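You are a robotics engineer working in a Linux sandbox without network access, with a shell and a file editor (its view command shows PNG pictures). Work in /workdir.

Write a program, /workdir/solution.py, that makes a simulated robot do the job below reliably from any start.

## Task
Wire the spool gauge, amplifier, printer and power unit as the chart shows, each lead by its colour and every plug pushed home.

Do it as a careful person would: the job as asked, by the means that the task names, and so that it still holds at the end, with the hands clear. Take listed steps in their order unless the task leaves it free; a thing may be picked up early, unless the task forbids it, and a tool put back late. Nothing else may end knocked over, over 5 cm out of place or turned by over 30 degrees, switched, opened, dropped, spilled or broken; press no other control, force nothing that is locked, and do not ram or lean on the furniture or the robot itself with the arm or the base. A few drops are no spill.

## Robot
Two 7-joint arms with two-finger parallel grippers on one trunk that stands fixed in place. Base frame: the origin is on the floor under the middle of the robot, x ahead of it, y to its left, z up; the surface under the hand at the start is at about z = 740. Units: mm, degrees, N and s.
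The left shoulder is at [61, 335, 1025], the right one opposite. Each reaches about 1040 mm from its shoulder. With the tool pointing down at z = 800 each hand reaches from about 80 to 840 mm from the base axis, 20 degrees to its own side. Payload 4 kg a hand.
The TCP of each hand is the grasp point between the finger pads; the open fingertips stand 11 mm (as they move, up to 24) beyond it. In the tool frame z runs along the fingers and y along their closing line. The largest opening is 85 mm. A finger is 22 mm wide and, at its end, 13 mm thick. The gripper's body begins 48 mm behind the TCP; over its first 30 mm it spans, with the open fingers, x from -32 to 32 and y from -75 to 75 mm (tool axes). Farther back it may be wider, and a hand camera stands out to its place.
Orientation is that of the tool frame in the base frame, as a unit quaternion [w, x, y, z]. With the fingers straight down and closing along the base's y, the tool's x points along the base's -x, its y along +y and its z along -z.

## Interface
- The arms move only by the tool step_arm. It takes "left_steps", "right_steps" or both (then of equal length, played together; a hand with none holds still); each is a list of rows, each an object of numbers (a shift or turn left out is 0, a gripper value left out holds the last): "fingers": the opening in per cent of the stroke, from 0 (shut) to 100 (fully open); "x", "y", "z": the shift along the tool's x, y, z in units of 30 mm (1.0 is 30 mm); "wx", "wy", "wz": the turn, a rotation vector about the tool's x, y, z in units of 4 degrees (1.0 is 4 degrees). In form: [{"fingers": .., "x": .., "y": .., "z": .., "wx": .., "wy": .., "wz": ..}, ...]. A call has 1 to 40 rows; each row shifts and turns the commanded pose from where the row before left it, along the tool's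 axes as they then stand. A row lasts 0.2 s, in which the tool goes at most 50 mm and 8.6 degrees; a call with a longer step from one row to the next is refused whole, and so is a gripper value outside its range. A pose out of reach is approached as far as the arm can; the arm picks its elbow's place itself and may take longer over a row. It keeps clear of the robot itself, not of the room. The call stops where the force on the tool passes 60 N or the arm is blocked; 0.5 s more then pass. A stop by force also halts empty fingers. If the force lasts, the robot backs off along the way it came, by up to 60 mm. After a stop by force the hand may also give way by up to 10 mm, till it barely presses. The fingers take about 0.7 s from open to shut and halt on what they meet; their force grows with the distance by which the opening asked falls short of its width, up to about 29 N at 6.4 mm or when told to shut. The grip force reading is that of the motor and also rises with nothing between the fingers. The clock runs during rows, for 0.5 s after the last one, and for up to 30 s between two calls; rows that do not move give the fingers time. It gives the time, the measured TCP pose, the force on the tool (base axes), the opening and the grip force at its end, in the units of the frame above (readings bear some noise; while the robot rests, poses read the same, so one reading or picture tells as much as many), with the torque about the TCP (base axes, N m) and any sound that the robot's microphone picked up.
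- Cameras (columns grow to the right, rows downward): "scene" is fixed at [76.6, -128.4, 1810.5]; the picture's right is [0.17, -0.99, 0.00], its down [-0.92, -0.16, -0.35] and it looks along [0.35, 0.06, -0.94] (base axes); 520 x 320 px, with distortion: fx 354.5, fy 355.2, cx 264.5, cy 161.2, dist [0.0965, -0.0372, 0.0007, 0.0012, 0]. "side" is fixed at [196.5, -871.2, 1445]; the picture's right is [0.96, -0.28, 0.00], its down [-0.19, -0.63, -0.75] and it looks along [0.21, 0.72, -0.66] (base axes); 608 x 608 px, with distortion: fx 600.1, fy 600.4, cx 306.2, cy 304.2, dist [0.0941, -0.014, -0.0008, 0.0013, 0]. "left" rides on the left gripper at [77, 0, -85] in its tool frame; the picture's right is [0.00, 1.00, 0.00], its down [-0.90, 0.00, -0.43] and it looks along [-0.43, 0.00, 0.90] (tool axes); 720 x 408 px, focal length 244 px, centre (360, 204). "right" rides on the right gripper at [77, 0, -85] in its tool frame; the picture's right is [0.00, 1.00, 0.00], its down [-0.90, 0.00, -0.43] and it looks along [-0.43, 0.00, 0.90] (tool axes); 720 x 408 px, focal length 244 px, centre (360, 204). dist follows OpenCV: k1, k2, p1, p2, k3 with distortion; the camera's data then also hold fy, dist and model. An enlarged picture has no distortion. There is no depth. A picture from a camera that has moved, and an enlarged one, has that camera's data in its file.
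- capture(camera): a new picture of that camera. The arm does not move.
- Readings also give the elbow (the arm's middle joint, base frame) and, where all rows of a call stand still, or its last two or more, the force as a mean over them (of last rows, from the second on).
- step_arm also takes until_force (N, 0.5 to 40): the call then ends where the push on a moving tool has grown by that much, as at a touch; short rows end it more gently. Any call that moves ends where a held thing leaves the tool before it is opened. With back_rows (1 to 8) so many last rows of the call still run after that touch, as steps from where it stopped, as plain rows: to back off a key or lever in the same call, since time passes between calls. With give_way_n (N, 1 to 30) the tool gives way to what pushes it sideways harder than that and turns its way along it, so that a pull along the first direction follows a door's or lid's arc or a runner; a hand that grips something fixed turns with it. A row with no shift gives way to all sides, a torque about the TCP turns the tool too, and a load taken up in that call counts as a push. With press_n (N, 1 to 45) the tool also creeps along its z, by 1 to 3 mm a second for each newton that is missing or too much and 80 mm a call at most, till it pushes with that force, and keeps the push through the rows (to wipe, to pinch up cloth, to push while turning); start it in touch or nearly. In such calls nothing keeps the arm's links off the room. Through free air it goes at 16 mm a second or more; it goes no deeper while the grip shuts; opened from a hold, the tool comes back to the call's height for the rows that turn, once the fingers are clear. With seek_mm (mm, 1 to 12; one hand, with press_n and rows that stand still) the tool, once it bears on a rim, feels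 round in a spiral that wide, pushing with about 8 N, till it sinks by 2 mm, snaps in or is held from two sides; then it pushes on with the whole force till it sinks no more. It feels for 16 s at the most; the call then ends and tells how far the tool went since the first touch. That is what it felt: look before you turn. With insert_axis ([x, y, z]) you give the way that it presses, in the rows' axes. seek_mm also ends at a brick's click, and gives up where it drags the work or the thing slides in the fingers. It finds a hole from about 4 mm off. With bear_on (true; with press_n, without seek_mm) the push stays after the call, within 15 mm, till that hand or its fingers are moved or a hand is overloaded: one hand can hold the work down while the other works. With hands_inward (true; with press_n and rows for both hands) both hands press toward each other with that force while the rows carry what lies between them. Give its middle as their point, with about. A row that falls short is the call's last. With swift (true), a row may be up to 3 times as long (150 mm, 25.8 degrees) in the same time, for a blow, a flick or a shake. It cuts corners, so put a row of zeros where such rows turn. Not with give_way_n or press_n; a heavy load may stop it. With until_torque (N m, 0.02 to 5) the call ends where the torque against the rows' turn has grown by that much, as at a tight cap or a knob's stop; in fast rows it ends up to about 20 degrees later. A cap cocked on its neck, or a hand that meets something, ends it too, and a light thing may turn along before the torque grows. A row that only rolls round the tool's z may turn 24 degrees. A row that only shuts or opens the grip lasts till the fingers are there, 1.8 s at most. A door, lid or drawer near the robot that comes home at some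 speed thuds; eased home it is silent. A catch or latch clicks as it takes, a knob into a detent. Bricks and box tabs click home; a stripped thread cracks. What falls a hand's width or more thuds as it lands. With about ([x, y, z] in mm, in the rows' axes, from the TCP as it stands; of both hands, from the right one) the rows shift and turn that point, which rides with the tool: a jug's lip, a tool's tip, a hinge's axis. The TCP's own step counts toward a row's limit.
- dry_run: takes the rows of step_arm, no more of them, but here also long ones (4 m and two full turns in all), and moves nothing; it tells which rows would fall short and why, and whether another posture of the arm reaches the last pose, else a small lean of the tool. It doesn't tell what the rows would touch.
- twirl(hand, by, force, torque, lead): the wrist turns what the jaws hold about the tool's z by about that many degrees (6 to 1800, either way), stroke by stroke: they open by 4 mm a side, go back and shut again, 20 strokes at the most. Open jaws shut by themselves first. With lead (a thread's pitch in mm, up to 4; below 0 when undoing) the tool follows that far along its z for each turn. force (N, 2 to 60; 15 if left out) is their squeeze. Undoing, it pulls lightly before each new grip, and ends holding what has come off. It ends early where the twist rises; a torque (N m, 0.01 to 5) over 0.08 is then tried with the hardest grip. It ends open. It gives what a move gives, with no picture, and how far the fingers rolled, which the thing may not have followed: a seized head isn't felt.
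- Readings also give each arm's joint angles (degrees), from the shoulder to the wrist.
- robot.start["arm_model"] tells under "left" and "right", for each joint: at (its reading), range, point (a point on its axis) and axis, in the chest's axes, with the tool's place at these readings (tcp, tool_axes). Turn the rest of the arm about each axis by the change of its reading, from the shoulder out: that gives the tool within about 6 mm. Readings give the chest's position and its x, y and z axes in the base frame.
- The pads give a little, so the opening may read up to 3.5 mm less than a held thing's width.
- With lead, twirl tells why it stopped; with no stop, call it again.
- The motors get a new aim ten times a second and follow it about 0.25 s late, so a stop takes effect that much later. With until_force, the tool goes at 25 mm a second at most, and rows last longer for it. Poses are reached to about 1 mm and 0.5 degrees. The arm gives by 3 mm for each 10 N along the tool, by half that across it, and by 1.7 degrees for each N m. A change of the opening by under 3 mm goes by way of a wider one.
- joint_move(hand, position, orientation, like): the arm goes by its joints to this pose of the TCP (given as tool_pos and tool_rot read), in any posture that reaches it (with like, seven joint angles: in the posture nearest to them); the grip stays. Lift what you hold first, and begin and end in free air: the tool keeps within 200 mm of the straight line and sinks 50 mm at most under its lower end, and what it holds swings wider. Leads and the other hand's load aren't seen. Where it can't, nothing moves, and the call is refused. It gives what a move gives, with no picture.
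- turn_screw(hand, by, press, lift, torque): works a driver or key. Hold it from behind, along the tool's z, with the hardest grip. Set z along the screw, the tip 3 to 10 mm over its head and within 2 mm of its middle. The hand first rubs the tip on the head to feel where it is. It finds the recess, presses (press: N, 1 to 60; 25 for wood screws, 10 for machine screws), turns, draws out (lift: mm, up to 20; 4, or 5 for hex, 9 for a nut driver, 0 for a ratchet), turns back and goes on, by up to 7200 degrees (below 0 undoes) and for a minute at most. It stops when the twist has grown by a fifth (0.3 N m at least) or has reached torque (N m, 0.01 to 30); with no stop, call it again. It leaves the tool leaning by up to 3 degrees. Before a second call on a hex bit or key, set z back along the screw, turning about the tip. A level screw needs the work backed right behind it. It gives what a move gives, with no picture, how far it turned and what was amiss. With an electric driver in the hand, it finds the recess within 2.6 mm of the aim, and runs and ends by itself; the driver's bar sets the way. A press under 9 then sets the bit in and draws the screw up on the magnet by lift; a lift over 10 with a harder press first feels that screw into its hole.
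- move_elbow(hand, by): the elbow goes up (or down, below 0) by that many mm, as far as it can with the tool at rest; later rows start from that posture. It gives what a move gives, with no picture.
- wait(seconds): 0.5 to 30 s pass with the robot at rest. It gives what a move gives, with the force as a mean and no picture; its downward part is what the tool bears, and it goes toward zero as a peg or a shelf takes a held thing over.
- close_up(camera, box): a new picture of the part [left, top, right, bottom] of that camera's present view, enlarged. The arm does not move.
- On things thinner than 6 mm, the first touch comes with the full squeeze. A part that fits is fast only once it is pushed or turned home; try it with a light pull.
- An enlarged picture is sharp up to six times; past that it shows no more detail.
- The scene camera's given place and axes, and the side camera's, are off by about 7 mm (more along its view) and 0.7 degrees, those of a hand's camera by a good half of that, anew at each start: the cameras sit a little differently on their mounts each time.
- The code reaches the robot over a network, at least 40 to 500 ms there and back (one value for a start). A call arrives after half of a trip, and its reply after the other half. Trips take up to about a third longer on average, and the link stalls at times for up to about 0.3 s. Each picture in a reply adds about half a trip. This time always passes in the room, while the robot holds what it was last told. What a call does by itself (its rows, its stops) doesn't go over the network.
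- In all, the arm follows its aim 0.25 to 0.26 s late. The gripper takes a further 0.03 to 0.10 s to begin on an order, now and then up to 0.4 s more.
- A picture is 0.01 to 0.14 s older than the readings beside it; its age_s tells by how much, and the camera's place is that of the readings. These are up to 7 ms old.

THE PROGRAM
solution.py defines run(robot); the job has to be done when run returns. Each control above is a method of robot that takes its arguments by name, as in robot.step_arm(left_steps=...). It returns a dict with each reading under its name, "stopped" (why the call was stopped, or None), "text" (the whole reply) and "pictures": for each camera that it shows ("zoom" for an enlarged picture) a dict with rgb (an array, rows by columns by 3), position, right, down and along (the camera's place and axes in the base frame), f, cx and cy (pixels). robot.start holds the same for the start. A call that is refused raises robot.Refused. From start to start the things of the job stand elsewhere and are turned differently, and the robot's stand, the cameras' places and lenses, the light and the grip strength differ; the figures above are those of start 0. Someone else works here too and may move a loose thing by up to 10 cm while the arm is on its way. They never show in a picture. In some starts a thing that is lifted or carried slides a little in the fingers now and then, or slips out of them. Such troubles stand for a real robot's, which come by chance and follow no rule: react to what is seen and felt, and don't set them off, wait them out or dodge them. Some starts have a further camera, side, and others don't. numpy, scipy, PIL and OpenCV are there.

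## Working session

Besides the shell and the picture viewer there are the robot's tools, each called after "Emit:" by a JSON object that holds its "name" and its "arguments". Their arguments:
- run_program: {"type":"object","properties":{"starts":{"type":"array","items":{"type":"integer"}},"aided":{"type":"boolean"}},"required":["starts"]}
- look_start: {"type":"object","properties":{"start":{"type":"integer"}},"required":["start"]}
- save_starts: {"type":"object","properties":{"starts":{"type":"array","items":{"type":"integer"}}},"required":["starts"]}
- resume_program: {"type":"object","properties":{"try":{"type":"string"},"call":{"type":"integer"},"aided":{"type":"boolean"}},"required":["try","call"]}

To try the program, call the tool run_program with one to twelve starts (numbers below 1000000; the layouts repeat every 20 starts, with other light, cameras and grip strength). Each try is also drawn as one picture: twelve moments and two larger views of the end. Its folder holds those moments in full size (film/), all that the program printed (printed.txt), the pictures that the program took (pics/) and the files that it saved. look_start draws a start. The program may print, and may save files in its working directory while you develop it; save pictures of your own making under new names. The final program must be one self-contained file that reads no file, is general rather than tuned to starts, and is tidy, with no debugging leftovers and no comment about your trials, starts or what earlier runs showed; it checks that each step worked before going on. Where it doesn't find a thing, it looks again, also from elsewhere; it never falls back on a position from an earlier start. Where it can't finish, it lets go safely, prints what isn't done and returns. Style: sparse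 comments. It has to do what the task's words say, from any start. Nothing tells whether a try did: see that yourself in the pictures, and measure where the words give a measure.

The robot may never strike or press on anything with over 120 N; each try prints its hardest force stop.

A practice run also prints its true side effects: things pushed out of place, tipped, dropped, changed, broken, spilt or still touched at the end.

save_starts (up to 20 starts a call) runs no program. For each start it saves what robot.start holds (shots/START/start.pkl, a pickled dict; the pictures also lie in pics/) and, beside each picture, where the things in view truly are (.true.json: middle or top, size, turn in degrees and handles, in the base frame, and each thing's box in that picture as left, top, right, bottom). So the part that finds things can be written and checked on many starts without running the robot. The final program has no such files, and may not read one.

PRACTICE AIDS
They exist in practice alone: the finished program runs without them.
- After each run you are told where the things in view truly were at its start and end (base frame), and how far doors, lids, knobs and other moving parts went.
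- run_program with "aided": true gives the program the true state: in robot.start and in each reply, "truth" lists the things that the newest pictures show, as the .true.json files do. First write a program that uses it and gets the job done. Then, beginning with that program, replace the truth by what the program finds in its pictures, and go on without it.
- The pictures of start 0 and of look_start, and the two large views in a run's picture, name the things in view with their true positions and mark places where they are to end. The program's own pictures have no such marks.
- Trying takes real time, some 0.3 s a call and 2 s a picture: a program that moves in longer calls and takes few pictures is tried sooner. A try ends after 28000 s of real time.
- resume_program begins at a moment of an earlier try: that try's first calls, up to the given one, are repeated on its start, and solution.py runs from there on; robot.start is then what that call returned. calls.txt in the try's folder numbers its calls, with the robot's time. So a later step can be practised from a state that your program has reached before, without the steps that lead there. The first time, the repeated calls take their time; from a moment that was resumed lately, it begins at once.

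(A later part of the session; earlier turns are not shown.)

Emit:
{"name": "run_program", "arguments": {"starts": [21,24,34,23,8,9,10,15,17,18,19,12], "aided": true}}

```text
start 21: the program ran to its end; ended at 786 s after 463 calls; force stops 0; side effects: none; picture: runs/009_start21/film.png
truly, at the start (base frame, mm): red lead middle [537.0, -16.0, 743.0]; red plug middle [551.0, 258.0, 747.0], turned -4.0 degrees; red plug middle [517.0, -290.0, 747.0], turned 177.0 degrees; yellow lead middle [407.0, 97.0, 743.0]; yellow plug middle [397.0, 371.0, 747.0], turned 3.0 degrees; yellow plug middle [423.0, -177.0, 747.0], turned -177.0 degrees; green lead middle [490.0, 92.0, 744.0]; green plug middle [446.0, 362.0, 747.0], turned 9.0 degrees; green plug middle [564.0, -169.0, 748.0], turned -157.0 degrees; blue lead middle [300.0, -221.0, 743.0]; blue plug middle [305.0, 53.0, 747.0], turned -2.0 degrees; blue plug middle [290.0, -495.0, 747.0], turned 178.0 degrees; white lead middle [361.0, -161.0, 743.0]; white plug middle [356.0, 73.0, 746.0], turned 1.0 degrees; white plug middle [366.0, -394.0, 746.0], turned -179.0 degrees; black lead middle [545.0, -328.0, 743.0]
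truly, at the end (base frame, mm): red lead middle [445.0, 110.0, 757.0]; red plug middle [574.0, 247.0, 781.0], turned -89.0 degrees; red plug middle [574.0, -33.0, 781.0], turned -91.0 degrees; yellow lead middle [458.0, 49.0, 761.0]; yellow plug middle [574.0, 199.0, 780.0], turned -90.0 degrees; yellow plug middle [574.0, -129.0, 781.0], turned -89.0 degrees; green lead middle [454.0, 77.0, 758.0]; green plug middle [574.0, 151.0, 781.0], turned -89.0 degrees; green plug middle [574.0, 15.0, 780.0], turned -90.0 degrees; blue lead middle [440.0, 41.0, 759.0]; blue plug middle [574.0, 103.0, 781.0], turned -89.0 degrees; blue plug middle [575.0, -81.0, 780.0], turned -90.0 degrees; white lead middle [454.0, -262.0, 759.0]; white plug middle [573.0, -177.0, 779.0], turned -88.0 degrees; white plug middle [573.0, -335.0, 781.0], turned -90.0 degrees; black lead middle [463.0, -343.0, 761.0]

start 24: the program ran to its end; ended at 715 s after 398 calls; force stops 0; side effects: none; picture: runs/009_start24/film.png
truly, at the start (base frame, mm): red lead middle [481.0, 76.0, 743.0]; red plug middle [443.0, 346.0, 747.0], turned 12.0 degrees; red plug middle [511.0, -197.0, 747.0], turned -174.0 degrees; yellow lead middle [345.0, 185.0, 743.0]; yellow plug middle [353.0, 459.0, 747.0], turned -1.0 degrees; yellow plug middle [341.0, -90.0, 747.0], turned 179.0 degrees; green lead middle [548.0, 153.0, 743.0]; green plug middle [576.0, 426.0, 747.0], turned -8.0 degrees; green plug middle [542.0, -121.0, 747.0], turned -178.0 degrees; blue lead middle [328.0, -13.0, 743.0]; blue plug middle [310.0, 261.0, 747.0], turned 3.0 degrees; blue plug middle [340.0, -288.0, 747.0], turned -177.0 degrees; white lead middle [429.0, -25.0, 743.0]; white plug middle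 [453.0, 205.0, 746.0], turned 4.0 degrees; white plug middle [389.0, -255.0, 746.0], turned 171.0 degrees; black lead middle [420.0, -173.0, 743.0]
truly, at the end (base frame, mm): red lead middle [445.0, 205.0, 758.0]; red plug middle [574.0, 347.0, 780.0], turned -90.0 degrees; red plug middle [574.0, 67.0, 781.0], turned -91.0 degrees; yellow lead middle [454.0, 132.0, 762.0]; yellow plug middle [574.0, 299.0, 781.0], turned -91.0 degrees; yellow plug middle [574.0, -29.0, 781.0], turned -89.0 degrees; green lead middle [439.0, 213.0, 757.0]; green plug middle [574.0, 251.0, 780.0], turned -90.0 degrees; green plug middle [574.0, 115.0, 781.0], turned -91.0 degrees; blue lead middle [435.0, 102.0, 760.0]; blue plug middle [574.0, 203.0, 780.0], turned -89.0 degrees; blue plug middle [574.0, 19.0, 781.0], turned -91.0 degrees; white lead middle [456.0, -169.0, 760.0]; white plug middle [573.0, -77.0, 781.0], turned -90.0 degrees; white plug middle [573.0, -235.0, 781.0], turned -90.0 degrees; black lead middle [461.0, -243.0, 763.0]

start 34: the program ran to its end; ended at 1072 s after 560 calls; force stops 0; side effects: none; picture: runs/009_start34/film.png
truly, at the start (base frame, mm): red lead middle [551.0, -22.0, 744.0]; red plug middle [518.0, 250.0, 747.0], turned 5.0 degrees; red plug middle [622.0, -283.0, 748.0], turned -149.0 degrees; yellow lead middle [425.0, -94.0, 743.0]; yellow plug middle [494.0, 172.0, 747.0], turned -14.0 degrees; yellow plug middle [362.0, -361.0, 748.0], turned 170.0 degrees; green lead middle [426.0, -208.0, 743.0]; green plug middle [486.0, 60.0, 747.0], turned -13.0 degrees; green plug middle [352.0, -473.0, 747.0], turned 165.0 degrees; blue lead middle [381.0, -400.0, 744.0]; blue plug middle [335.0,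 -130.0, 747.0], turned 9.0 degrees; blue plug middle [423.0, -672.0, 747.0], turned -170.0 degrees; white lead middle [544.0, -391.0, 743.0]; white plug middle [536.0, -159.0, 746.0], turned 5.0 degrees; white plug middle [542.0, -625.0, 746.0], turned 180.0 degrees; black lead middle [528.0, -365.0, 744.0]
truly, at the end (base frame, mm): red lead middle [506.0, -9.0, 755.0]; red plug middle [624.0, 147.0, 781.0], turned -88.0 degrees; red plug middle [624.0, -133.0, 780.0], turned -90.0 degrees; yellow lead middle [504.0, -64.0, 758.0]; yellow plug middle [624.0, 99.0, 781.0], turned -91.0 degrees; yellow plug middle [624.0, -228.0, 780.0], turned -91.0 degrees; green lead middle [483.0, -23.0, 757.0]; green plug middle [624.0, 51.0, 781.0], turned -89.0 degrees; green plug middle [624.0, -85.0, 779.0], turned -89.0 degrees; blue lead middle [494.0, -80.0, 757.0]; blue plug middle [623.0, 3.0, 781.0], turned 96.0 degrees; blue plug middle [624.0, -181.0, 780.0], turned -89.0 degrees; white lead middle [507.0, -371.0, 760.0]; white plug middle [623.0, -277.0, 781.0], turned -90.0 degrees; white plug middle [623.0, -435.0, 781.0], turned -90.0 degrees; black lead middle [512.0, -443.0, 763.0]

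start 23: the program ran to its end; ended at 785 s after 465 calls; force stops 0; side effects: none; picture: runs/009_start23/film.png
truly, at the start (base frame, mm): red lead middle [587.0, -135.0, 743.0]; red plug middle [608.0, 139.0, 747.0], turned -5.0 degrees; red plug middle [563.0, -408.0, 747.0], turned 175.0 degrees; yellow lead middle [374.0, -13.0, 743.0]; yellow plug middle [360.0, 261.0, 747.0], turned 3.0 degrees; yellow plug middle [376.0, -288.0, 747.0], turned 178.0 degrees; green lead middle [528.0, 29.0, 743.0]; green plug middle [468.0, 296.0, 747.0], turned 12.0 degrees; green plug middle [585.0, -240.0, 748.0], turned -165.0 degrees; blue lead middle [430.0, -213.0, 744.0]; blue plug middle [491.0, 50.0, 747.0], turned -2.0 degrees; blue plug middle [350.0, -474.0, 747.0], turned 165.0 degrees; white lead middle [442.0, -223.0, 743.0]; white plug middle [430.0, 7.0, 746.0], turned -12.0 degrees; white plug middle [439.0, -455.0, 746.0], turned 174.0 degrees; black lead middle [541.0, -292.0, 744.0]
truly, at the end (base frame, mm): red lead middle [500.0, 45.0, 755.0]; red plug middle [624.0, 197.0, 781.0], turned -89.0 degrees; red plug middle [624.0, -83.0, 779.0], turned -88.0 degrees; yellow lead middle [503.0, -17.0, 764.0]; yellow plug middle [624.0, 149.0, 781.0], turned -89.0 degrees; yellow plug middle [624.0, -179.0, 781.0], turned -91.0 degrees; green lead middle [501.0, -13.0, 760.0]; green plug middle [624.0, 101.0, 781.0], turned -93.0 degrees; green plug middle [624.0, -35.0, 781.0], turned 82.0 degrees; blue lead middle [488.0, -20.0, 759.0]; blue plug middle [624.0, 53.0, 781.0], turned -89.0 degrees; blue plug middle [624.0, -131.0, 781.0], turned -91.0 degrees; white lead middle [504.0, -310.0, 761.0]; white plug middle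 [623.0, -227.0, 781.0], turned -90.0 degrees; white plug middle [623.0, -385.0, 781.0], turned -90.0 degrees; black lead middle [513.0, -391.0, 761.0]

start 8: the program ran to its end; ended at 853 s after 498 calls; force stops 0; side effects: none; picture: runs/009_start8/film.png
truly, at the start (base frame, mm): red lead middle [485.0, 71.0, 744.0]; red plug middle [462.0, 344.0, 747.0], turned 5.0 degrees; red plug middle [504.0, -202.0, 747.0], turned -173.0 degrees; yellow lead middle [335.0, 171.0, 743.0]; yellow plug middle [355.0, 444.0, 747.0], turned -4.0 degrees; yellow plug middle [320.0, -103.0, 747.0], turned 176.0 degrees; green lead middle [512.0, -6.0, 744.0]; green plug middle [547.0, 266.0, 747.0], turned -7.0 degrees; green plug middle [475.0, -277.0, 747.0], turned 174.0 degrees; blue lead middle [291.0, -40.0, 743.0]; blue plug middle [301.0, 234.0, 747.0], turned -3.0 degrees; blue plug middle [276.0, -315.0, 747.0], turned 177.0 degrees; white lead middle [391.0, -109.0, 743.0]; white plug middle [384.0, 124.0, 746.0], turned 2.0 degrees; white plug middle [399.0, -343.0, 746.0], turned -178.0 degrees; black lead middle [507.0, -88.0, 744.0]
truly, at the end (base frame, mm): red lead middle [450.0, 189.0, 758.0]; red plug middle [574.0, 347.0, 781.0], turned -89.0 degrees; red plug middle [574.0, 67.0, 779.0], turned -91.0 degrees; yellow lead middle [456.0, 133.0, 761.0]; yellow plug middle [574.0, 299.0, 781.0], turned -91.0 degrees; yellow plug middle [574.0, -29.0, 781.0], turned -90.0 degrees; green lead middle [436.0, 192.0, 756.0]; green plug middle [574.0, 251.0, 781.0], turned -89.0 degrees; green plug middle [573.0, 115.0, 781.0], turned -91.0 degrees; blue lead middle [435.0, 104.0, 759.0]; blue plug middle [574.0, 203.0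, 781.0], turned -90.0 degrees; blue plug middle [574.0, 19.0, 781.0], turned -91.0 degrees; white lead middle [459.0, -174.0, 761.0]; white plug middle [573.0, -77.0, 781.0], turned -90.0 degrees; white plug middle [573.0, -235.0, 781.0], turned -89.0 degrees; black lead middle [461.0, -243.0, 763.0]

start 9: the program ran to its end; ended at 685 s after 403 calls; force stops 0; side effects: none; picture: runs/009_start9/film.png
truly, at the start (base frame, mm): red lead middle [531.0, -16.0, 743.0]; red plug middle [550.0, 258.0, 747.0], turned -4.0 degrees; red plug middle [509.0, -289.0, 747.0], turned 176.0 degrees; yellow lead middle [357.0, 174.0, 743.0]; yellow plug middle [380.0, 448.0, 747.0], turned -5.0 degrees; yellow plug middle [339.0, -100.0, 747.0], turned 176.0 degrees; green lead middle [484.0, 164.0, 743.0]; green plug middle [403.0, 416.0, 747.0], turned 29.0 degrees; green plug middle [460.0, -102.0, 747.0], turned 161.0 degrees; blue lead middle [311.0, -29.0, 743.0]; blue plug middle [284.0, 245.0, 747.0], turned 5.0 degrees; blue plug middle [332.0, -302.0, 747.0], turned -175.0 degrees; white lead middle [392.0, -38.0, 743.0]; white plug middle [383.0, 196.0, 746.0], turned 2.0 degrees; white plug middle [401.0, -271.0, 746.0], turned -178.0 degrees; black lead middle [548.0, -144.0, 743.0]
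truly, at the end (base frame, mm): red lead middle [446.0, 200.0, 757.0]; red plug middle [574.0, 347.0, 781.0], turned -89.0 degrees; red plug middle [574.0, 67.0, 780.0], turned -90.0 degrees; yellow lead middle [454.0, 132.0, 762.0]; yellow plug middle [574.0, 299.0, 780.0], turned -90.0 degrees; yellow plug middle [574.0, -29.0, 780.0], turned -90.0 degrees; green lead middle [433.0, 189.0, 757.0]; green plug middle [574.0, 251.0, 780.0], turned -90.0 degrees; green plug middle [574.0, 115.0, 780.0], turned -90.0 degrees; blue lead middle [436.0, 115.0, 757.0]; blue plug middle [574.0, 203.0, 780.0], turned -90.0 degrees; blue plug middle [574.0, 19.0, 780.0], turned -90.0 degrees; white lead middle [454.0, -160.0, 761.0]; white plug middle [573.0, -77.0, 781.0], turned -90.0 degrees; white plug middle [573.0, -235.0, 781.0], turned -90.0 degrees; black lead middle [463.0, -244.0, 759.0]

start 10: the program ran to its end; ended at 861 s after 411 calls; force stops 0; side effects: none; picture: runs/009_start10/film.png
truly, at the start (base frame, mm): red lead middle [468.0, -19.0, 743.0]; red plug middle [459.0, 255.0, 747.0], turned 3.0 degrees; red plug middle [432.0, -289.0, 747.0], turned 162.0 degrees; yellow lead middle [311.0, -100.0, 743.0]; yellow plug middle [298.0, 174.0, 747.0], turned 4.0 degrees; yellow plug middle [322.0, -375.0, 747.0], turned -180.0 degrees; green lead middle [402.0, -109.0, 743.0]; green plug middle [415.0, 165.0, 747.0], turned -3.0 degrees; green plug middle [384.0, -383.0, 747.0], turned 177.0 degrees; blue lead middle [348.0, -249.0, 743.0]; blue plug middle [376.0, 24.0, 747.0], turned -6.0 degrees; blue plug middle [315.0, -522.0, 747.0], turned 177.0 degrees; white lead middle [400.0, -399.0, 743.0]; white plug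 middle [419.0, -166.0, 746.0], turned -5.0 degrees; white plug middle [380.0, -631.0, 746.0], turned 175.0 degrees; black lead middle [510.0, -186.0, 743.0]
truly, at the end (base frame, mm): red lead middle [446.0, 49.0, 758.0]; red plug middle [574.0, 197.0, 781.0], turned -89.0 degrees; red plug middle [574.0, -83.0, 781.0], turned -91.0 degrees; yellow lead middle [454.0, -19.0, 765.0]; yellow plug middle [574.0, 149.0, 781.0], turned -91.0 degrees; yellow plug middle [574.0, -179.0, 780.0], turned -90.0 degrees; green lead middle [433.0, 32.0, 759.0]; green plug middle [574.0, 101.0, 781.0], turned -89.0 degrees; green plug middle [574.0, -35.0, 781.0], turned -91.0 degrees; blue lead middle [435.0, -39.0, 758.0]; blue plug middle [574.0, 53.0, 781.0], turned -89.0 degrees; blue plug middle [574.0, -131.0, 781.0], turned -91.0 degrees; white lead middle [455.0, -310.0, 761.0]; white plug middle [573.0, -227.0, 781.0], turned -90.0 degrees; white plug middle [573.0, -385.0, 781.0], turned -90.0 degrees; black lead middle [463.0, -394.0, 760.0]

start 15: the program ran to its end; ended at 823 s after 441 calls; force stops 0; side effects: none; picture: runs/009_start15/film.png
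truly, at the start (base frame, mm): red lead middle [496.0, 31.0, 743.0]; red plug middle [509.0, 305.0, 747.0], turned -3.0 degrees; red plug middle [478.0, -243.0, 747.0], turned 177.0 degrees; yellow lead middle [301.0, -54.0, 743.0]; yellow plug middle [297.0, 221.0, 747.0], turned 1.0 degrees; yellow plug middle [310.0, -328.0, 747.0], turned -179.0 degrees; green lead middle [434.0, 96.0, 743.0]; green plug middle [444.0, 370.0, 747.0], turned -3.0 degrees; green plug middle [419.0, -178.0, 747.0], turned 177.0 degrees; blue lead middle [346.0, -162.0, 743.0]; blue plug middle [376.0, 109.0, 747.0], turned 3.0 degrees; blue plug middle [312.0, -433.0, 747.0], turned 175.0 degrees; white lead middle [336.0, -272.0, 744.0]; white plug middle [312.0, -43.0, 749.0], turned 18.0 degrees; white plug middle [320.0, -504.0, 746.0], turned 172.0 degrees; black lead middle [499.0, -161.0, 743.0]
truly, at the end (base frame, mm): red lead middle [446.0, 99.0, 757.0]; red plug middle [574.0, 247.0, 781.0], turned -89.0 degrees; red plug middle [574.0, -33.0, 781.0], turned -91.0 degrees; yellow lead middle [454.0, 32.0, 764.0]; yellow plug middle [574.0, 199.0, 780.0], turned -90.0 degrees; yellow plug middle [574.0, -129.0, 781.0], turned -89.0 degrees; green lead middle [433.0, 91.0, 758.0]; green plug middle [574.0, 151.0, 781.0], turned -90.0 degrees; green plug middle [574.0, 15.0, 780.0], turned -90.0 degrees; blue lead middle [435.0, 12.0, 758.0]; blue plug middle [574.0, 103.0, 781.0], turned -89.0 degrees; blue plug middle [574.0, -81.0, 780.0], turned -91.0 degrees; white lead middle [454.0, -260.0, 762.0]; white plug middle [573.0, -177.0, 781.0], turned -89.0 degrees; white plug middle [573.0, -335.0, 781.0], turned -90.0 degrees; black lead middle [462.0, -344.0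, 760.0]

start 17: the program ran to its end; ended at 739 s after 420 calls; force stops 0; side effects: none; picture: runs/009_start17/film.png
truly, at the start (base frame, mm): red lead middle [489.0, -46.0, 744.0]; red plug middle [472.0, 226.0, 747.0], turned 6.0 degrees; red plug middle [522.0, -315.0, 747.0], turned -168.0 degrees; yellow lead middle [305.0, -137.0, 743.0]; yellow plug middle [287.0, 137.0, 747.0], turned 4.0 degrees; yellow plug middle [325.0, -411.0, 747.0], turned -178.0 degrees; green lead middle [384.0, -212.0, 743.0]; green plug middle [365.0, 61.0, 747.0], turned 3.0 degrees; green plug middle [398.0, -487.0, 747.0], turned -177.0 degrees; blue lead middle [328.0, -217.0, 743.0]; blue plug middle [310.0, 57.0, 747.0], turned 3.0 degrees; blue plug middle [340.0, -491.0, 747.0], turned -180.0 degrees; white lead middle [499.0, -249.0, 743.0]; white plug middle [529.0, -19.0, 746.0], turned -4.0 degrees; white plug middle [470.0, -479.0, 746.0], turned 173.0 degrees; black lead middle [526.0, -410.0, 743.0]
truly, at the end (base frame, mm): red lead middle [445.0, 3.0, 757.0]; red plug middle [574.0, 147.0, 780.0], turned -89.0 degrees; red plug middle [573.0, -133.0, 781.0], turned -91.0 degrees; yellow lead middle [454.0, -69.0, 762.0]; yellow plug middle [574.0, 99.0, 780.0], turned -90.0 degrees; yellow plug middle [575.0, -229.0, 780.0], turned -90.0 degrees; green lead middle [433.0, -9.0, 757.0]; green plug middle [574.0, 51.0, 780.0], turned -90.0 degrees; green plug middle [575.0, -85.0, 780.0], turned -90.0 degrees; blue lead middle [435.0, -92.0, 757.0]; blue plug middle [574.0, 3.0, 780.0], turned -90.0 degrees; blue plug middle [574.0, -181.0, 780.0], turned -90.0 degrees; white lead middle [455.0, -359.0, 759.0]; white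 plug middle [574.0, -277.0, 780.0], turned -90.0 degrees; white plug middle [574.0, -435.0, 780.0], turned -90.0 degrees; black lead middle [463.0, -444.0, 758.0]

start 18: the program ran to its end; ended at 852 s after 423 calls; force stops 0; side effects: none; picture: runs/009_start18/film.png
truly, at the start (base frame, mm): red lead middle [586.0, 69.0, 743.0]; red plug middle [605.0, 343.0, 747.0], turned -5.0 degrees; red plug middle [576.0, -204.0, 747.0], turned -176.0 degrees; yellow lead middle [361.0, 12.0, 743.0]; yellow plug middle [345.0, 286.0, 747.0], turned 4.0 degrees; yellow plug middle [381.0, -262.0, 747.0], turned -176.0 degrees; green lead middle [469.0, -50.0, 743.0]; green plug middle [483.0, 224.0, 747.0], turned -10.0 degrees; green plug middle [461.0, -325.0, 747.0], turned 178.0 degrees; blue lead middle [344.0, -206.0, 743.0]; blue plug middle [331.0, 68.0, 747.0], turned 2.0 degrees; blue plug middle [353.0, -481.0, 747.0], turned -178.0 degrees; white lead middle [526.0, -118.0, 743.0]; white plug middle [503.0, 113.0, 746.0], turned 5.0 degrees; white plug middle [583.0, -341.0, 746.0], turned -166.0 degrees; black lead middle [517.0, -154.0, 743.0]
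truly, at the end (base frame, mm): red lead middle [495.0, 154.0, 757.0]; red plug middle [624.0, 297.0, 781.0], turned -89.0 degrees; red plug middle [624.0, 17.0, 781.0], turned -91.0 degrees; yellow lead middle [504.0, 82.0, 763.0]; yellow plug middle [624.0, 249.0, 781.0], turned -91.0 degrees; yellow plug middle [624.0, -79.0, 781.0], turned -89.0 degrees; green lead middle [484.0, 144.0, 758.0]; green plug middle [624.0, 201.0, 781.0], turned -89.0 degrees; green plug middle [624.0, 65.0, 781.0], turned -91.0 degrees; blue lead middle [485.0, 55.0, 760.0]; blue plug middle [624.0, 153.0, 781.0], turned -89.0 degrees; blue plug middle [624.0, -31.0, 781.0], turned -91.0 degrees; white lead middle [506.0, -217.0, 760.0]; white plug middle [623.0, -126.0, 780.0], turned -90.0 degrees; white plug middle [623.0, -285.0, 781.0], turned -90.0 degrees; black lead middle [511.0, -293.0, 763.0]

start 19: the program ran to its end; ended at 701 s after 402 calls; force stops 0; side effects: none; picture: runs/009_start19/film.png
truly, at the start (base frame, mm): red lead middle [586.0, 100.0, 744.0]; red plug middle [614.0, 368.0, 747.0], turned 3.0 degrees; red plug middle [574.0, -169.0, 747.0], turned 180.0 degrees; yellow lead middle [439.0, 109.0, 743.0]; yellow plug middle [457.0, 383.0, 747.0], turned -3.0 degrees; yellow plug middle [425.0, -165.0, 747.0], turned 177.0 degrees; green lead middle [575.0, 217.0, 743.0]; green plug middle [532.0, 486.0, 747.0], turned 11.0 degrees; green plug middle [632.0, -49.0, 747.0], turned -172.0 degrees; blue lead middle [515.0, 13.0, 744.0]; blue plug middle [527.0, 286.0, 747.0], turned -5.0 degrees; blue plug middle [557.0, -252.0, 747.0], turned -156.0 degrees; white lead middle [521.0, -74.0, 743.0]; white plug middle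 [464.0, 153.0, 746.0], turned 14.0 degrees; white plug middle [583.0, -299.0, 746.0], turned -167.0 degrees; black lead middle [499.0, -132.0, 744.0]
truly, at the end (base frame, mm): red lead middle [585.0, 229.0, 756.0]; red plug middle [674.0, 347.0, 781.0], turned -89.0 degrees; red plug middle [674.0, 67.0, 781.0], turned -91.0 degrees; yellow lead middle [554.0, 132.0, 762.0]; yellow plug middle [674.0, 299.0, 780.0], turned -90.0 degrees; yellow plug middle [674.0, -29.0, 780.0], turned -90.0 degrees; green lead middle [575.0, 199.0, 756.0]; green plug middle [674.0, 251.0, 781.0], turned -84.0 degrees; green plug middle [674.0, 115.0, 781.0], turned -91.0 degrees; blue lead middle [535.0, 106.0, 757.0]; blue plug middle [674.0, 203.0, 781.0], turned -89.0 degrees; blue plug middle [673.0, 19.0, 781.0], turned -91.0 degrees; white lead middle [556.0, -168.0, 760.0]; white plug middle [673.0, -76.0, 781.0], turned -90.0 degrees; white plug middle [673.0, -235.0, 781.0], turned -90.0 degrees; black lead middle [561.0, -242.0, 763.0]

start 12: the program ran to its end; ended at 863 s after 419 calls; force stops 0; side effects: none; picture: runs/009_start12/film.png
truly, at the start (base frame, mm): red lead middle [645.0, 113.0, 743.0]; red plug middle [651.0, 387.0, 747.0], turned -2.0 degrees; red plug middle [633.0, -162.0, 747.0], turned 178.0 degrees; yellow lead middle [481.0, -25.0, 743.0]; yellow plug middle [461.0, 249.0, 747.0], turned 5.0 degrees; yellow plug middle [506.0, -298.0, 747.0], turned -175.0 degrees; green lead middle [558.0, 81.0, 743.0]; green plug middle [603.0, 352.0, 747.0], turned -10.0 degrees; green plug middle [508.0, -189.0, 747.0], turned 170.0 degrees; blue lead middle [394.0, -196.0, 743.0]; blue plug middle [384.0, 79.0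, 747.0], turned 2.0 degrees; blue plug middle [399.0, -470.0, 747.0], turned -178.0 degrees; white lead middle [473.0, -191.0, 743.0]; white plug middle [466.0, 43.0, 746.0], turned 2.0 degrees; white plug middle [480.0, -424.0, 746.0], turned -178.0 degrees; black lead middle [612.0, -302.0, 743.0]
truly, at the end (base frame, mm): red lead middle [545.0, 152.0, 758.0]; red plug middle [674.0, 297.0, 781.0], turned -89.0 degrees; red plug middle [674.0, 17.0, 780.0], turned -90.0 degrees; yellow lead middle [555.0, 82.0, 762.0]; yellow plug middle [674.0, 249.0, 780.0], turned -90.0 degrees; yellow plug middle [674.0, -79.0, 781.0], turned -89.0 degrees; green lead middle [540.0, 148.0, 758.0]; green plug middle [674.0, 201.0, 781.0], turned -85.0 degrees; green plug middle [674.0, 65.0, 781.0], turned -91.0 degrees; blue lead middle [535.0, 54.0, 760.0]; blue plug middle [674.0, 153.0, 781.0], turned -89.0 degrees; blue plug middle [674.0, -31.0, 781.0], turned -91.0 degrees; white lead middle [555.0, -210.0, 761.0]; white plug middle [673.0, -127.0, 781.0], turned -90.0 degrees; white plug middle [673.0, -285.0, 781.0], turned -90.0 degrees; black lead middle [563.0, -293.0, 760.0]
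```

View /workdir/runs/009_start34/film.png

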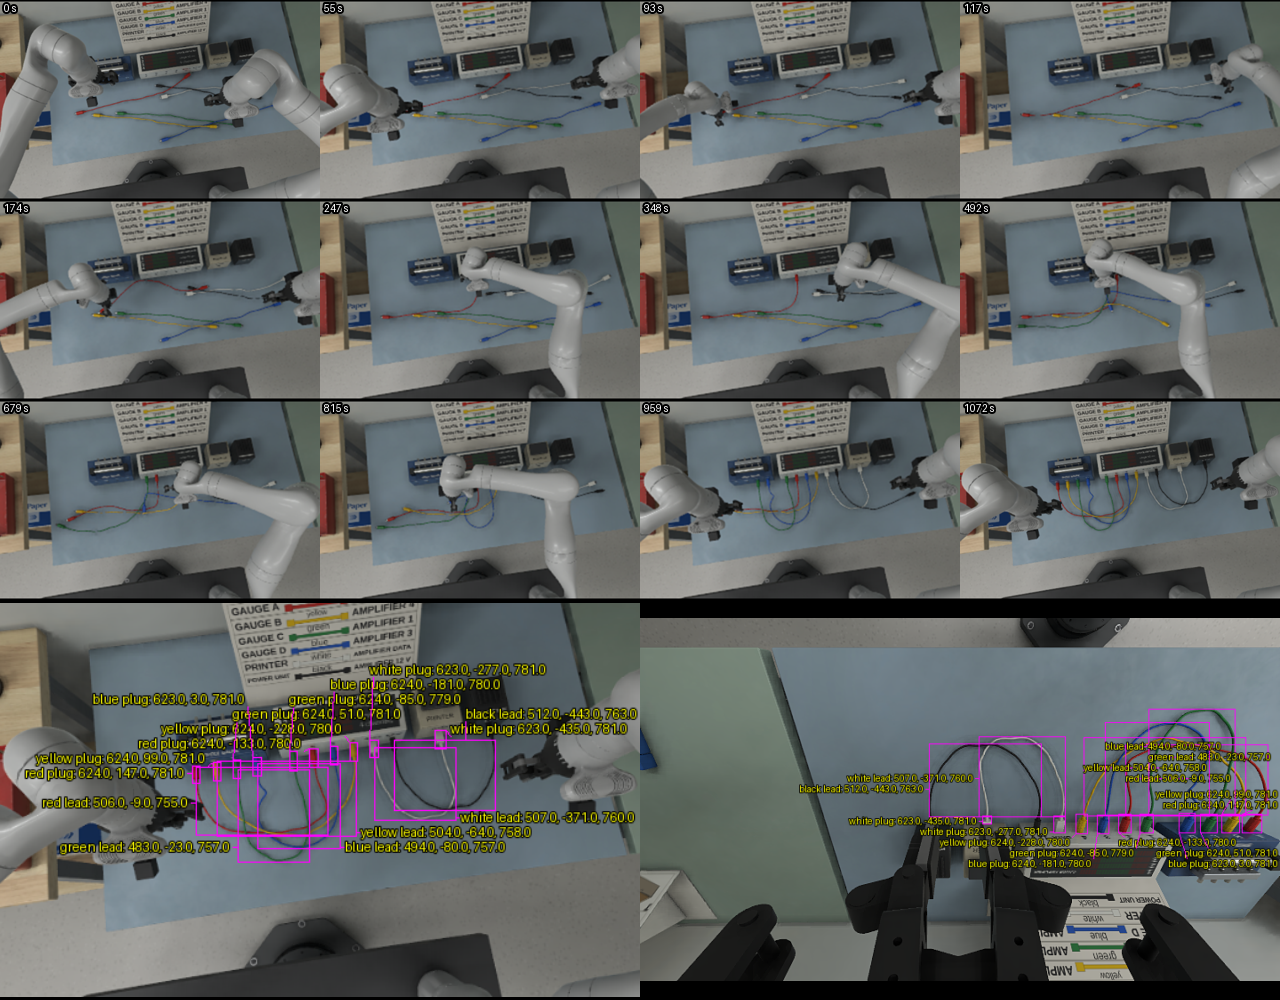

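```bash
cd /workdir; cp -r src old/src9; for r in runs/009_*; do echo "== $r: $(cat $r/printed.txt | head -3) snaps $(grep -c 'heard: snap' $r/trace.txt) pops $(grep -c 'pop' $r/trace.txt) $(tail -1 $r/trace.txt)"; grep -v '^   #' $r/trace.txt | grep -o '\] \(connect\|draw_out\|tow\|rake\|set_aside\|lay_flat\|reseat\|fetch_lost_end\|shift_lead\|inspect_all\|push_home\|check_hold\)' | sort | uniq -c | awk '{printf "%s=%s ",$3,$1}'; echo; done; ls runs/009_start34 runs/009_start34/film; grep -ho 'heard: [a-z, ]*' runs/009_*/trace.txt | sort | uniq -c
```

```text
== runs/009_start10:  snaps 12 pops 0 end 411 860.8 cpu 58.233859318
check_hold=12 connect=15 draw_out=6 inspect_all=1 push_home=12 shift_lead=3 tow=3 
== runs/009_start12:  snaps 12 pops 0 end 419 862.6 cpu 62.171399425
check_hold=12 connect=12 draw_out=10 inspect_all=1 push_home=12 shift_lead=1 tow=1 
== runs/009_start15:  snaps 12 pops 0 end 441 822.5 cpu 58.505398625
check_hold=14 connect=13 draw_out=9 inspect_all=1 push_home=14 set_aside=1 
== runs/009_start17:  snaps 12 pops 0 end 420 739.0 cpu 63.476435069
check_hold=14 connect=13 draw_out=8 inspect_all=1 push_home=13 set_aside=1 
== runs/009_start18:  snaps 12 pops 0 end 423 851.8 cpu 62.43697752
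check_hold=12 connect=14 draw_out=8 inspect_all=1 push_home=12 set_aside=1 shift_lead=2 tow=2 
== runs/009_start19:  snaps 12 pops 0 end 402 700.9 cpu 58.751415395
check_hold=12 connect=14 draw_out=7 inspect_all=1 push_home=12 shift_lead=2 tow=2 
== runs/009_start21:  snaps 12 pops 0 end 463 786.2 cpu 72.879090387
check_hold=12 connect=17 draw_out=9 inspect_all=1 push_home=12 rake=2 shift_lead=4 tow=4 
== runs/009_start23:  snaps 12 pops 0 end 465 785.4 cpu 67.485872213
check_hold=12 connect=17 draw_out=9 inspect_all=1 push_home=12 rake=3 shift_lead=5 tow=5 
== runs/009_start24:  snaps 12 pops 0 end 398 714.4 cpu 56.440550962
check_hold=12 connect=15 draw_out=6 inspect_all=1 push_home=12 set_aside=1 shift_lead=2 tow=2 
== runs/009_start34:  snaps 12 pops 0 end 560 1072.1 cpu 81.51726389
check_hold=16 connect=15 draw_out=14 inspect_all=1 push_home=16 set_aside=1 shift_lead=7 tow=7 
== runs/009_start8:  snaps 12 pops 0 end 498 853.3 cpu 87.087299601
check_hold=12 connect=14 draw_out=9 fetch_lost_end=1 inspect_all=1 push_home=12 rake=1 shift_lead=4 tow=5 
== runs/009_start9:  snaps 12 pops 0 end 403 685.4 cpu 58.0003481
check_hold=12 connect=13 draw_out=8 inspect_all=1 push_home=12 rake=2 shift_lead=3 tow=3 
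runs/009_start34:
cal.pkl
calls.txt
film
film.png
log.pkl
pics
printed.txt
solution.py
trace.txt

runs/009_start34/film:
00_0s.png
01_55s.png
02_93s.png
03_117s.png
04_174s.png
05_247s.png
06_348s.png
07_492s.png
08_679s.png
09_815s.png
10_959s.png
11_1072s.png
    144 heard: snap
      1 heard: thud
```

```bash
cd /workdir && grep -n 'thud' runs/009_*/trace.txt | cut -c1-250; for r in 009_start15 009_start17 009_start34; do echo == $r; grep -n -B14 -A1 'push_home -> False' runs/$r/trace.txt | grep -v 'dry_run' | cut -c1-190 | sed 's/  */ /g' | head -70; done
```

```text
runs/009_start18/trace.txt:494:   # 183 step_arm 387.2 r [526.5, -134.4, 837.7] F[-0.4, 0.8, 0.3] w0.4 q[-19, 66, -80, 97, -110, -71, -18] ['heard: thud', 'stopped in row 9 (right hand): the held thing left the tool; the commanded pose is now the mea
== 009_start15
305- # 120 step_arm 225.9 r [466.4, -183.7, 769.8] F[-0.4, 0.0, -0.3] w13.2 q[-27, 70, -75, 109, -108, -63, 20] 
306-.. pick -> <r hold [-2.7 0. 23.6] lt7.9>
307-.. [120 226s] deliver <r hold [-2.7 0. 23.6] lt7.9> (amplifier 12 V)
308- # 121 step_arm 230.4 r [495.3, -223.1, 838.3] F[0.9, -0.6, -0.6] w13.2 q[-23, 46, -61, 109, -120, -52, -67] 
309-... carry -> True
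310-... [121 230s] check_hold <r hold [-2.7 0. 23.6] lt7.9>
311- # 122 close_up right check_hold black
312-.... fit_plug -> <black [ 500.3 -222.7 814.7] h0 p-4.1 s0.87> <black [ 501.3 -223.1 815.3] h0 p0.1 s0.00>
313-... check_hold -> <r hold [-2.7 0. 23.6] lt7.9>
314- # 123 step_arm 232.9 r [552.1, -225.2, 803.2] F[-0.3, 0.5, -0.2] w13.0 q[-20, 53, -56, 100, -117, -53, -63] 
315- # 124 step_arm 234.2 r [556.9, -224.9, 803.4] F[0.0, -0.5, -0.5] w13.0 q[-20, 55, -57, 99, -117, -54, -63] 
316-... [124 234s] push_home <r hold [-2.7 0. 23.6] lt7.9> 4
317- # 125 step_arm 238.8 r [570.7, -224.7, 806.7] F[-1.4, -1.4, -0.1] w13.0 q[-18, 58, -58, 89, -124, -63, -53] ['the right tool went since the first touch: [5.7, 0.1, 2.5]', 'stopped in 
318- # 126 step_arm 256.1 r [570.5, -225.0, 806.9] F[-8.5, -2.3, 7.3] w13.0 q[-18, 58, -57, 88, -127, -62, -51] ['the right tool went since the first touch: [-0.2, -0.3, 0.1]']
319:... push_home -> False
320- # 127 step_arm 258.8 r [496.7, -224.7, 835.2] F[-0.7, -0.5, 0.3] w13.0 q[-21, 44, -57, 110, -122, -49, -66] 
321-... [127 259s] check_hold <r hold [-2.7 0. 23.6] lt7.9>
322- # 128 close_up right check_hold black
323-.... fit_plug -> <black [ 502.5 -224.6 811.6] h-0 p-3.4 s0.87> <black [ 502.8 -225. 812.3] h-0 p0.5 s0.00>
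324-... check_hold -> <r hold [-2.7 0. 23.6] lt7.9>
325- # 129 step_arm 261.2 r [552.2, -224.5, 803.0] F[0.6, 0.5, -1.4] w13.0 q[-19, 52, -54, 100, -119, -51, -62] 
326- # 130 step_arm 262.7 r [557.2, -224.9, 803.8] F[-0.8, 0.3, -0.2] w13.0 q[-18, 53, -54, 99, -120, -51, -61] 
327-... [130 263s] push_home <r hold [-2.7 0. 23.6] lt7.9> 7
328- # 131 step_arm 280.4 r [568.2, -225.6, 804.2] F[-9.7, 6.3, 1.4] w13.0 q[-19, 53, -53, 97, -122, -51, -57] ['the right tool went since the first touch: [3.3, -0.9, 0.1]']
329:... push_home -> False
330- # 132 step_arm 283.1 r [499.1, -230.2, 838.2] F[0.7, 0.2, -0.2] w13.0 q[-21, 43, -55, 109, -124, -48, -64] 
== 009_start17
353- # 133 step_arm 235.4 r [483.3, -222.7, 770.9] F[0.5, 1.1, -0.7] w14.7 q[-2, 46, -34, 106, -131, -45, -140] 
354-.. pick -> <r hold [-3.2 0. 24. ] lt8.4>
355-.. [133 235s] deliver <r hold [-3.2 0. 24. ] lt8.4> (amplifier 2)
356- # 134 step_arm 239.4 r [492.8, -132.8, 839.5] F[-0.2, 0.4, -0.2] w14.7 q[-8, 47, -58, 104, -121, -54, -75] 
357-... carry -> True
358-... [134 239s] check_hold <r hold [-3.2 0. 24. ] lt8.4>
359- # 135 close_up right check_hold red
360-.... fit_plug -> <red [ 503. -128.7 819.4] h-2 p-5.7 s0.84> <red [ 499.5 -132.9 816.2] h0 p0.0 s0.00>
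361-... check_hold -> <r hold [-7.2 0. 21.3] lt8.4>
362- # 136 step_arm 241.6 r [547.5, -131.1, 801.0] F[0.7, 0.0, -0.7] w14.7 q[-7, 54, -54, 96, -118, -54, -71] 
363- # 137 step_arm 242.8 r [550.9, -132.6, 800.0] F[0.4, -0.5, -0.5] w14.7 q[-6, 55, -54, 95, -118, -55, -71] 
364-... [137 243s] push_home <r hold [-7.2 0. 21.3] lt8.4> 4
365- # 138 step_arm 253.1 r [570.0, -132.7, 806.7] F[0.3, 0.7, -0.9] w14.7 q[-6, 60, -56, 81, -128, -67, -57] ['the right tool went since the first touch: [11.5, -0.8, 6.9]', 'stopped in r
366- # 139 step_arm 270.3 r [569.3, -133.1, 806.9] F[-9.0, -2.0, 3.1] w14.7 q[-6, 60, -55, 80, -130, -66, -55] ['the right tool went since the first touch: [-0.6, -0.4, -0.1]']
367:... push_home -> False
368- # 140 step_arm 272.8 r [492.6, -131.7, 834.6] F[-0.4, 0.3, 0.6] w14.7 q[-5, 45, -53, 104, -124, -52, -74] 
== 009_start34
319-... lower -> -0.2
320- # 123 step_arm 222.6 r [556.9, -217.9, 769.5] F[0.5, 0.1, -0.2] w15.0 q[-4, 53, -38, 91, -130, -54, -130] 
321-.. pick -> <r hold [-4.4 0. 22.7] lt8.2>
322-.. [123 223s] deliver <r hold [-4.4 0. 22.7] lt8.2> (amplifier 2)
323- # 124 step_arm 226.3 r [541.1, -132.5, 835.5] F[0.0, 0.1, 0.6] w15.0 q[-8, 53, -59, 95, -120, -60, -71] 
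324-... carry -> True
325-... [124 226s] check_hold <r hold [-4.4 0. 22.7] lt8.2>
326- # 125 close_up right check_hold red
327-.... fit_plug -> <red [ 549.6 -132.9 815.4] h-1 p-8.8 s0.97> <red [ 548.7 -132.7 813.7] h-0 p0.1 s0.00>
328-... check_hold -> <r hold [-4.4 0. 22.7] lt8.2>
329- # 126 step_arm 228.6 r [599.6, -132.8, 801.2] F[0.0, 0.0, -0.6] w15.0 q[-7, 60, -56, 85, -118, -60, -64] 
330- # 127 step_arm 229.8 r [602.6, -132.5, 802.4] F[-0.5, -0.1, -0.7] w15.0 q[-7, 60, -56, 84, -118, -60, -63] 
331-... [127 230s] push_home <r hold [-4.4 0. 22.7] lt8.2> 4
332- # 128 step_arm 247.3 r [614.3, -132.6, 804.2] F[-6.4, -0.6, -12.3] w15.0 q[-5, 61, -55, 79, -121, -63, -59] ['the right tool went since the first touch: [3.0, 0.0, 0.4]']
333:... push_home -> False
334- # 129 step_arm 249.9 r [545.2, -131.7, 846.4] F[-0.1, 0.8, -0.5] w14.8 q[-8, 50, -57, 96, -122, -57, -69] 
--
1117-... lower -> -0.2
1118- # 399 step_arm 744.9 r [495.0, -55.0, 769.4] F[1.2, 0.6, 1.6] w14.8 q[-3, 83, -86, 82, -105, -88, 99] 
1119-.. pick -> <r hold [-2.2 0. 22.2] lt8.0>
1120-.. [399 745s] deliver <r hold [-2.2 0. 22.2] lt8.0> (gauge D)
1121- # 400 step_arm 751.5 r [542.7, 4.1, 837.2] F[0.4, 0.8, 0.2] w14.8 q[7, 61, -63, 79, -116, -70, -76] 
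1122-... carry -> True
1123-... [400 752s] check_hold <r hold [-2.2 0. 22.2] lt8.0>
1124- # 401 close_up right check_hold blue
1125-.... fit_plug -> <blue [549.6 4.1 817.4] h1 p-4.2 s0.99> <blue [548. 4.2 815.5] h1 p-0.0 s0.00>
1126-... check_hold -> <r hold [-2.2 0. 22.2] lt8.0>
1127- # 402 step_arm 753.6 r [600.8, 4.7, 801.6] F[0.3, 0.8, -0.3] w14.8 q[9, 67, -60, 68, -115, -70, -69] 
1128- # 403 step_arm 754.8 r [605.0, 4.0, 802.6] F[-0.2, 0.3, 0.3] w14.8 q[9, 67, -60, 67, -115, -70, -68] 
1129-... [403 755s] push_home <r hold [-2.2 0. 22.2] lt8.0> 4
1130- # 404 step_arm 772.4 r [616.3, 1.7, 801.5] F[-8.6, -0.3, -0.6] w14.8 q[6, 67, -60, 67, -117, -67, -66] ['the right tool went since the first touch: [2.6, -1.6, -0.2]']
1131:... push_home -> False
1132- # 405 step_arm 774.9 r [548.1, 2.2, 839.8] F[0.1, -0.4, -0.4] w14.8 q[8, 59, -60, 78, -119, -69, -75] 
1133-... [405 775s] check_hold <r hold [-2.2 0. 22.2] lt8.0>
1134- # 406 close_up right check_hold blue
1135-.... fit_plug -> <blue [554.8 2. 819.9] h-0 p-4.4 s0.98> <blue [553.5 2.2 818.1] h-0 p0.3 s0.00>
1136-... check_hold -> <r hold [-2.2 0. 22.2] lt8.0>
1137- # 407 step_arm 777.1 r [600.0, 3.5, 799.8] F[-0.3, 0.6, -0.2] w14.8 q[9, 66, -59, 69, -116, -69, -69] 
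1138- # 408 step_arm 778.4 r [605.3, 4.8, 803.2] F[-0.3, 0.0, -0.1] w14.8 q[10, 67, -59, 67, -116, -70, -67] 
1139-... [408 778s] push_home <r hold [-2.2 0. 22.2] lt8.0> 7
1140- # 409 step_arm 784.9 r [619.3, 4.2, 804.9] F[-0.5, -0.9, 0.0] w14.8 q[14, 72, -59, 48, -122, -83, -55] ['the right tool went since the first touch: [6.1, 0.9, 3.2]', 'stopped in row 
1141- # 410 step_arm 801.9 r [618.3, 4.3, 805.1] F[-6.0, -0.6, 5.1] w14.8 q[14, 71, -58, 48, -123, -83, -55] ['the right tool went since the first touch: [-1.2, 0.1, 0.0]']
1142:... push_home -> False
1143- # 411 step_arm 804.5 r [545.2, 2.2, 834.9] F[0.4, 0.8, -0.6] w14.8 q[9, 59, -59, 79, -119, -68, -75] 
--
1187- # 426 step_arm 830.9 l [541.3, -3.8, 766.2] F[-0.4, -0.9, -0.4] w14.8 q[25, 61, -25, 64, -151, -66, -162] 
1188-.. pick -> <l hold [-3. 0. 19.1] lt7.7>
1189-.. [426 831s] deliver <l hold [-3. 0. 19.1] lt7.7> (gauge D)
1190- # 427 step_arm 835.6 l [542.9, 3.7, 834.6] F[0.5, 0.0, -1.0] w14.8 q[11, 54, -48, 80, -129, -61, -70] 
1191-... carry -> True
1192-... [427 836s] check_hold <l hold [-3. 0. 19.1] lt7.7>
1193- # 428 close_up left check_hold blue
1194-.... fit_plug -> <blue [548.3 4.4 815.3] h1 p-1.4 s1.03> <blue [548.4 3.7 816.1] h0 p-0.2 s0.00>
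1195-... check_hold -> <l hold [-3. 0. 19.1] lt7.7>
1196- # 429 step_arm 837.8 l [601.2, 2.9, 798.4] F[-0.3, 0.4, 0.0] w14.8 q[12, 61, -46, 69, -128, -62, -63] 
1197- # 430 step_arm 839.0 l [604.7, 4.1, 798.2] F[0.0, 0.0, -1.1] w14.8 q[12, 62, -46, 68, -128, -63, -63] 
1198-... [430 839s] push_home <l hold [-3. 0. 19.1] lt7.7> 4
1199- # 431 step_arm 845.4 l [620.6, 2.8, 802.2] F[-2.5, -0.1, -0.5] w14.8 q[14, 67, -48, 54, -132, -74, -53] ['the left tool went since the first touch: [6.2, -0.2, 2.6]', 'stopped in row
1200- # 432 step_arm 862.4 l [621.4, 2.4, 801.9] F[-6.5, 0.5, 1.5] w14.8 q[14, 67, -48, 53, -132, -75, -53] ['the left tool went since the first touch: [0.5, -0.3, -0.2]']
1201:... push_home -> False
1202- # 433 step_arm 864.9 l [546.1, 4.9, 835.5] F[-0.8, 0.3, -1.1] w14.8 q[10, 54, -48, 80, -130, -60, -69] 
```

```bash
cd /workdir && sed -n 470,530p runs/009_start18/trace.txt | grep -v dry_run | cut -c1-210 | sed 's/  */ /g'; echo; grep -n 'held thing' runs/00[89]*/trace.txt | cut -c1-200
```

```text
 # steps yellow [(276, 1), (598, 2), (2904, 2)]
 # steps green [(187, 2), (2856, 2)]
 # steps blue [(299, 1), (628, 2), (2808, 2)]
 # steps white [(182, 2), (2830, 2)]
 # steps black [(2951, 2)]
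. [175 369s] connect <white [ 514.1 -127.9 746.1] h90 p0.0 s1.05> (amplifier DATA)
 # 177 step_arm 375.7 l [400.2, 522.2, 1093.6] F[0.5, 0.3, -0.2] w26.9 q[-80, 34, -90, 84, -145, -94, -6] r [514.4, -116.0, 864.4] F[0.3, -0.3, -0.1] w26.7 q[-17, 69, -87, 92, -112, -79, 16] 
.. [177 376s] look_closely right <white [ 514.1 -127.9 746.1] h90 p0.0 s1.05>
 # 178 close_up right look_closely white
... fit_plug -> <white [ 513.3 -132. 746.5] h89 p0.3 s0.82> <white [ 513.1 -128.4 746.1] h90 p0.0 s0.00>
... fit_plug -> <white [ 510.5 -134.5 749.1] h90 p-0.8 s0.47 EDGE> <white [ 513. -129.6 749.1] h90 p0.0 s0.00 EDGE>
... fit_plug -> <white [ 513.3 -131.8 746.2] h269 p0.7 s0.59> <white [ 513.1 -128.4 746.1] h270 p0.0 s0.00>
... fit_plug -> <white [ 510.6 -134.5 749.3] h269 p1.7 s0.43 EDGE> <white [ 513. -129.6 749.1] h270 p0.0 s0.00 EDGE>
.. look_closely -> (<white [ 513.3 -132. 746.5] h89 p0.3 s0.82> )
.. finger_lift -> 0.0
.. [178 376s] pick right <white [ 513.3 -132. 746.5] h89 p0.0 s0.00> 0.0
 # 179 step_arm 379.2 r [511.4, -137.5, 793.1] F[-0.5, 0.0, 0.0] w26.7 q[-20, 74, -82, 98, -106, -73, 13] 
 # 180 step_arm 382.0 r [514.1, -139.0, 765.0] F[-0.7, 0.0, 0.1] w26.7 q[-20, 77, -81, 98, -103, -71, 13] ['stopped in row 9 (right hand): the force on the tool changed by as much as was asked; the commanded 
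 # 181 step_arm 383.1 r [514.1, -139.1, 766.1] F[-0.2, -1.0, -0.5] w26.7 q[-20, 77, -81, 98, -103, -71, 13] 
... lower -> 0.2
 # 182 step_arm 384.5 r [514.2, -139.1, 766.1] F[-0.6, -1.1, -0.6] w18.0 q[-20, 77, -81, 98, -103, -71, 13] 
.. pick -> <r hold [-4.2 0. 20.8] lt8.0>
.. [182 384s] deliver <r hold [-4.2 0. 20.8] lt8.0> (amplifier DATA)
 # 183 step_arm 387.2 r [526.5, -134.4, 837.7] F[-0.4, 0.8, 0.3] w0.4 q[-19, 66, -80, 97, -110, -71, -18] ['heard: thud', 'stopped in row 9 (right hand): the held thing left the tool; the commanded pose is no
... carry -> False
 # 184 step_arm 388.5 r [526.5, -134.6, 837.6] F[0.3, -0.4, -0.5] w26.9 q[-19, 66, -80, 97, -110, -71, -18] 
 # 185 step_arm 390.1 r [526.2, -134.8, 880.2] F[-0.1, 0.0, -1.1] w26.9 q[-19, 62, -83, 94, -115, -74, -16] 
.. deliver -> False
. connect -> False
. [185 390s] watch (0 0 0)
 # 186 step_arm 393.3 l [450.7, 275.9, 1095.9] F[0.3, -0.2, -0.6] w26.9 q[-41, 28, -79, 83, -152, -90, -36] r [449.8, -344.4, 1094.4] F[0.4, 0.1, 0.7] w26.9 q[-51, 38, -94, 84, -141, -97, -37] 
 # 187 close_up left watch 
 # 188 close_up right watch 
. watch -> ( )
. loose_plugs -> {('gauge', 'A'):<red [545.3 429. 747.6] h70 p0.0 s1.05>}
. loose_plugs -> {('gauge', 'B'):<yellow [345.2 287.2 747.6] h95 p0.0 s1.04> ('amplifier', '4'):<yellow [ 380.9 -261.6 747.6] h-85 p0.0 s1.03>}
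. loose_plugs -> {('gauge', 'C'):<green [485.4 471.1 747.6] h75 p0.0 s1.03> ('amplifier', '1'):<green [466.1 -79.9 747.6] h-90 p0.0 s1.02>}
. loose_plugs -> {('amplifier', '3'):<blue [ 352. -486. 747.6] h-90 p0.0 s1.05> ('gauge', 'D'):<blue [331.2 68. 747.6] h95 p0.0 s1.05>}
. loose_plugs -> {('printer', 'DATA'):<white [ 529.9 -588. 746.1] h-85 p0.0 s1.05> ('amplifier', 'DATA'):<white [ 512.8 -112.9 746.1] h90 p0.0 s1.05>}
. loose_plugs -> {('power unit', '12 V'):<black [ 489.9 -548.9 746.7] h-85 p0.0 s1.00>}
 # steps red [(2952, 2)]
 # steps yellow [(276, 1), (598, 2), (2904, 2)]
 # steps green [(187, 2), (2856, 2)]
 # steps blue [(298, 1), (627, 2), (2808, 2)]
 # steps white [(182, 2), (2830, 2)]
 # steps black [(2951, 2)]
. [188 393s] connect <white [ 512.8 -112.9 746.1] h90 p0.0 s1.05> (amplifier DATA)
 # 190 step_arm 400.1 l [398.3, 517.8, 1094.7] F[0.4, 1.2, 0.5] w26.9 q[-80, 34, -90, 84, -145, -94, -6] r [513.6, -98.3, 866.0] F[0.5, 0.3, 0.3] w26.9 q[-15, 69, -88, 91, -112, -80, 14] 
.. [190 400s] look_closely right <white [ 512.8 -112.9 746.1] h90 p0.0 s1.05>
 # 191 close_up right look_closely white
... fit_plug -> <white [ 512.4 -116.4 746.5] h88 p-0.1 s0.84> <white [ 513.8 -113.4 746.1] h85 p0.0 s0.00>
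... fit_plug -> <white [ 514.4 -118.9 749.1] h83 p-1.1 s0.49 EDGE> <white [ 513.8 -114.6 749.1] h85 p0.0 s0.00 EDGE>
... fit_plug -> <white [ 512.4 -116.2 746.1] h268 p0.7 s0.62> <white [ 513.8 -113.4 746.1] h265 p0.0 s0.00>
... fit_plug -> <white [ 514.6 -122. 749.2] h267 p-0.6 s0.44 EDGE> <white [ 513.8 -114.6 749.1] h265 p0.0 s0.00 EDGE>
.. look_closely -> (<white [ 512.4 -116.4 746.5] h88 p-0.1 s0.84> )
.. finger_lift -> 0.0
.. [191 400s] pick right <white [ 512.4 -116.4 746.5] h88 p0.0 s0.00> 0.0
 # 192 step_arm 403.9 r [511.6, -122.6, 790.7] F[-0.1, 0.1, 0.4] w26.9 q[-18, 75, -83, 97, -104, -74, 10] 
 # 193 step_arm 406.4 r [512.4, -124.2, 766.7] F[-0.2, -0.9, 0.3] w26.9 q[-18, 77, -81, 98, -102, -72, 10] 

runs/008_start4/trace.txt:596:   # 245 step_arm 499.3 l [391.0, 671.8, 876.1] F[2.3, 0.0, -0.2] w22.2 q[-60, 39, -30, 89, -153, -63, -149] r [400.7, -464.2, 1096.6] F[-0.8, 1.9, 2.0] w22.8 q[-75, 37, 
runs/008_start4/trace.txt:744:   # 296 step_arm 596.6 l [498.8, 676.1, 875.5] F[0.1, 0.6, -0.9] w22.1 q[-51, 50, -33, 69, -148, -74, -145] r [401.8, -466.2, 1095.8] F[0.1, 1.1, 0.4] w22.9 q[-74, 40, -
runs/009_start18/trace.txt:494:   # 183 step_arm 387.2 r [526.5, -134.4, 837.7] F[-0.4, 0.8, 0.3] w0.4 q[-19, 66, -80, 97, -110, -71, -18] ['heard: thud', 'stopped in row 9 (right hand): the held thin
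```

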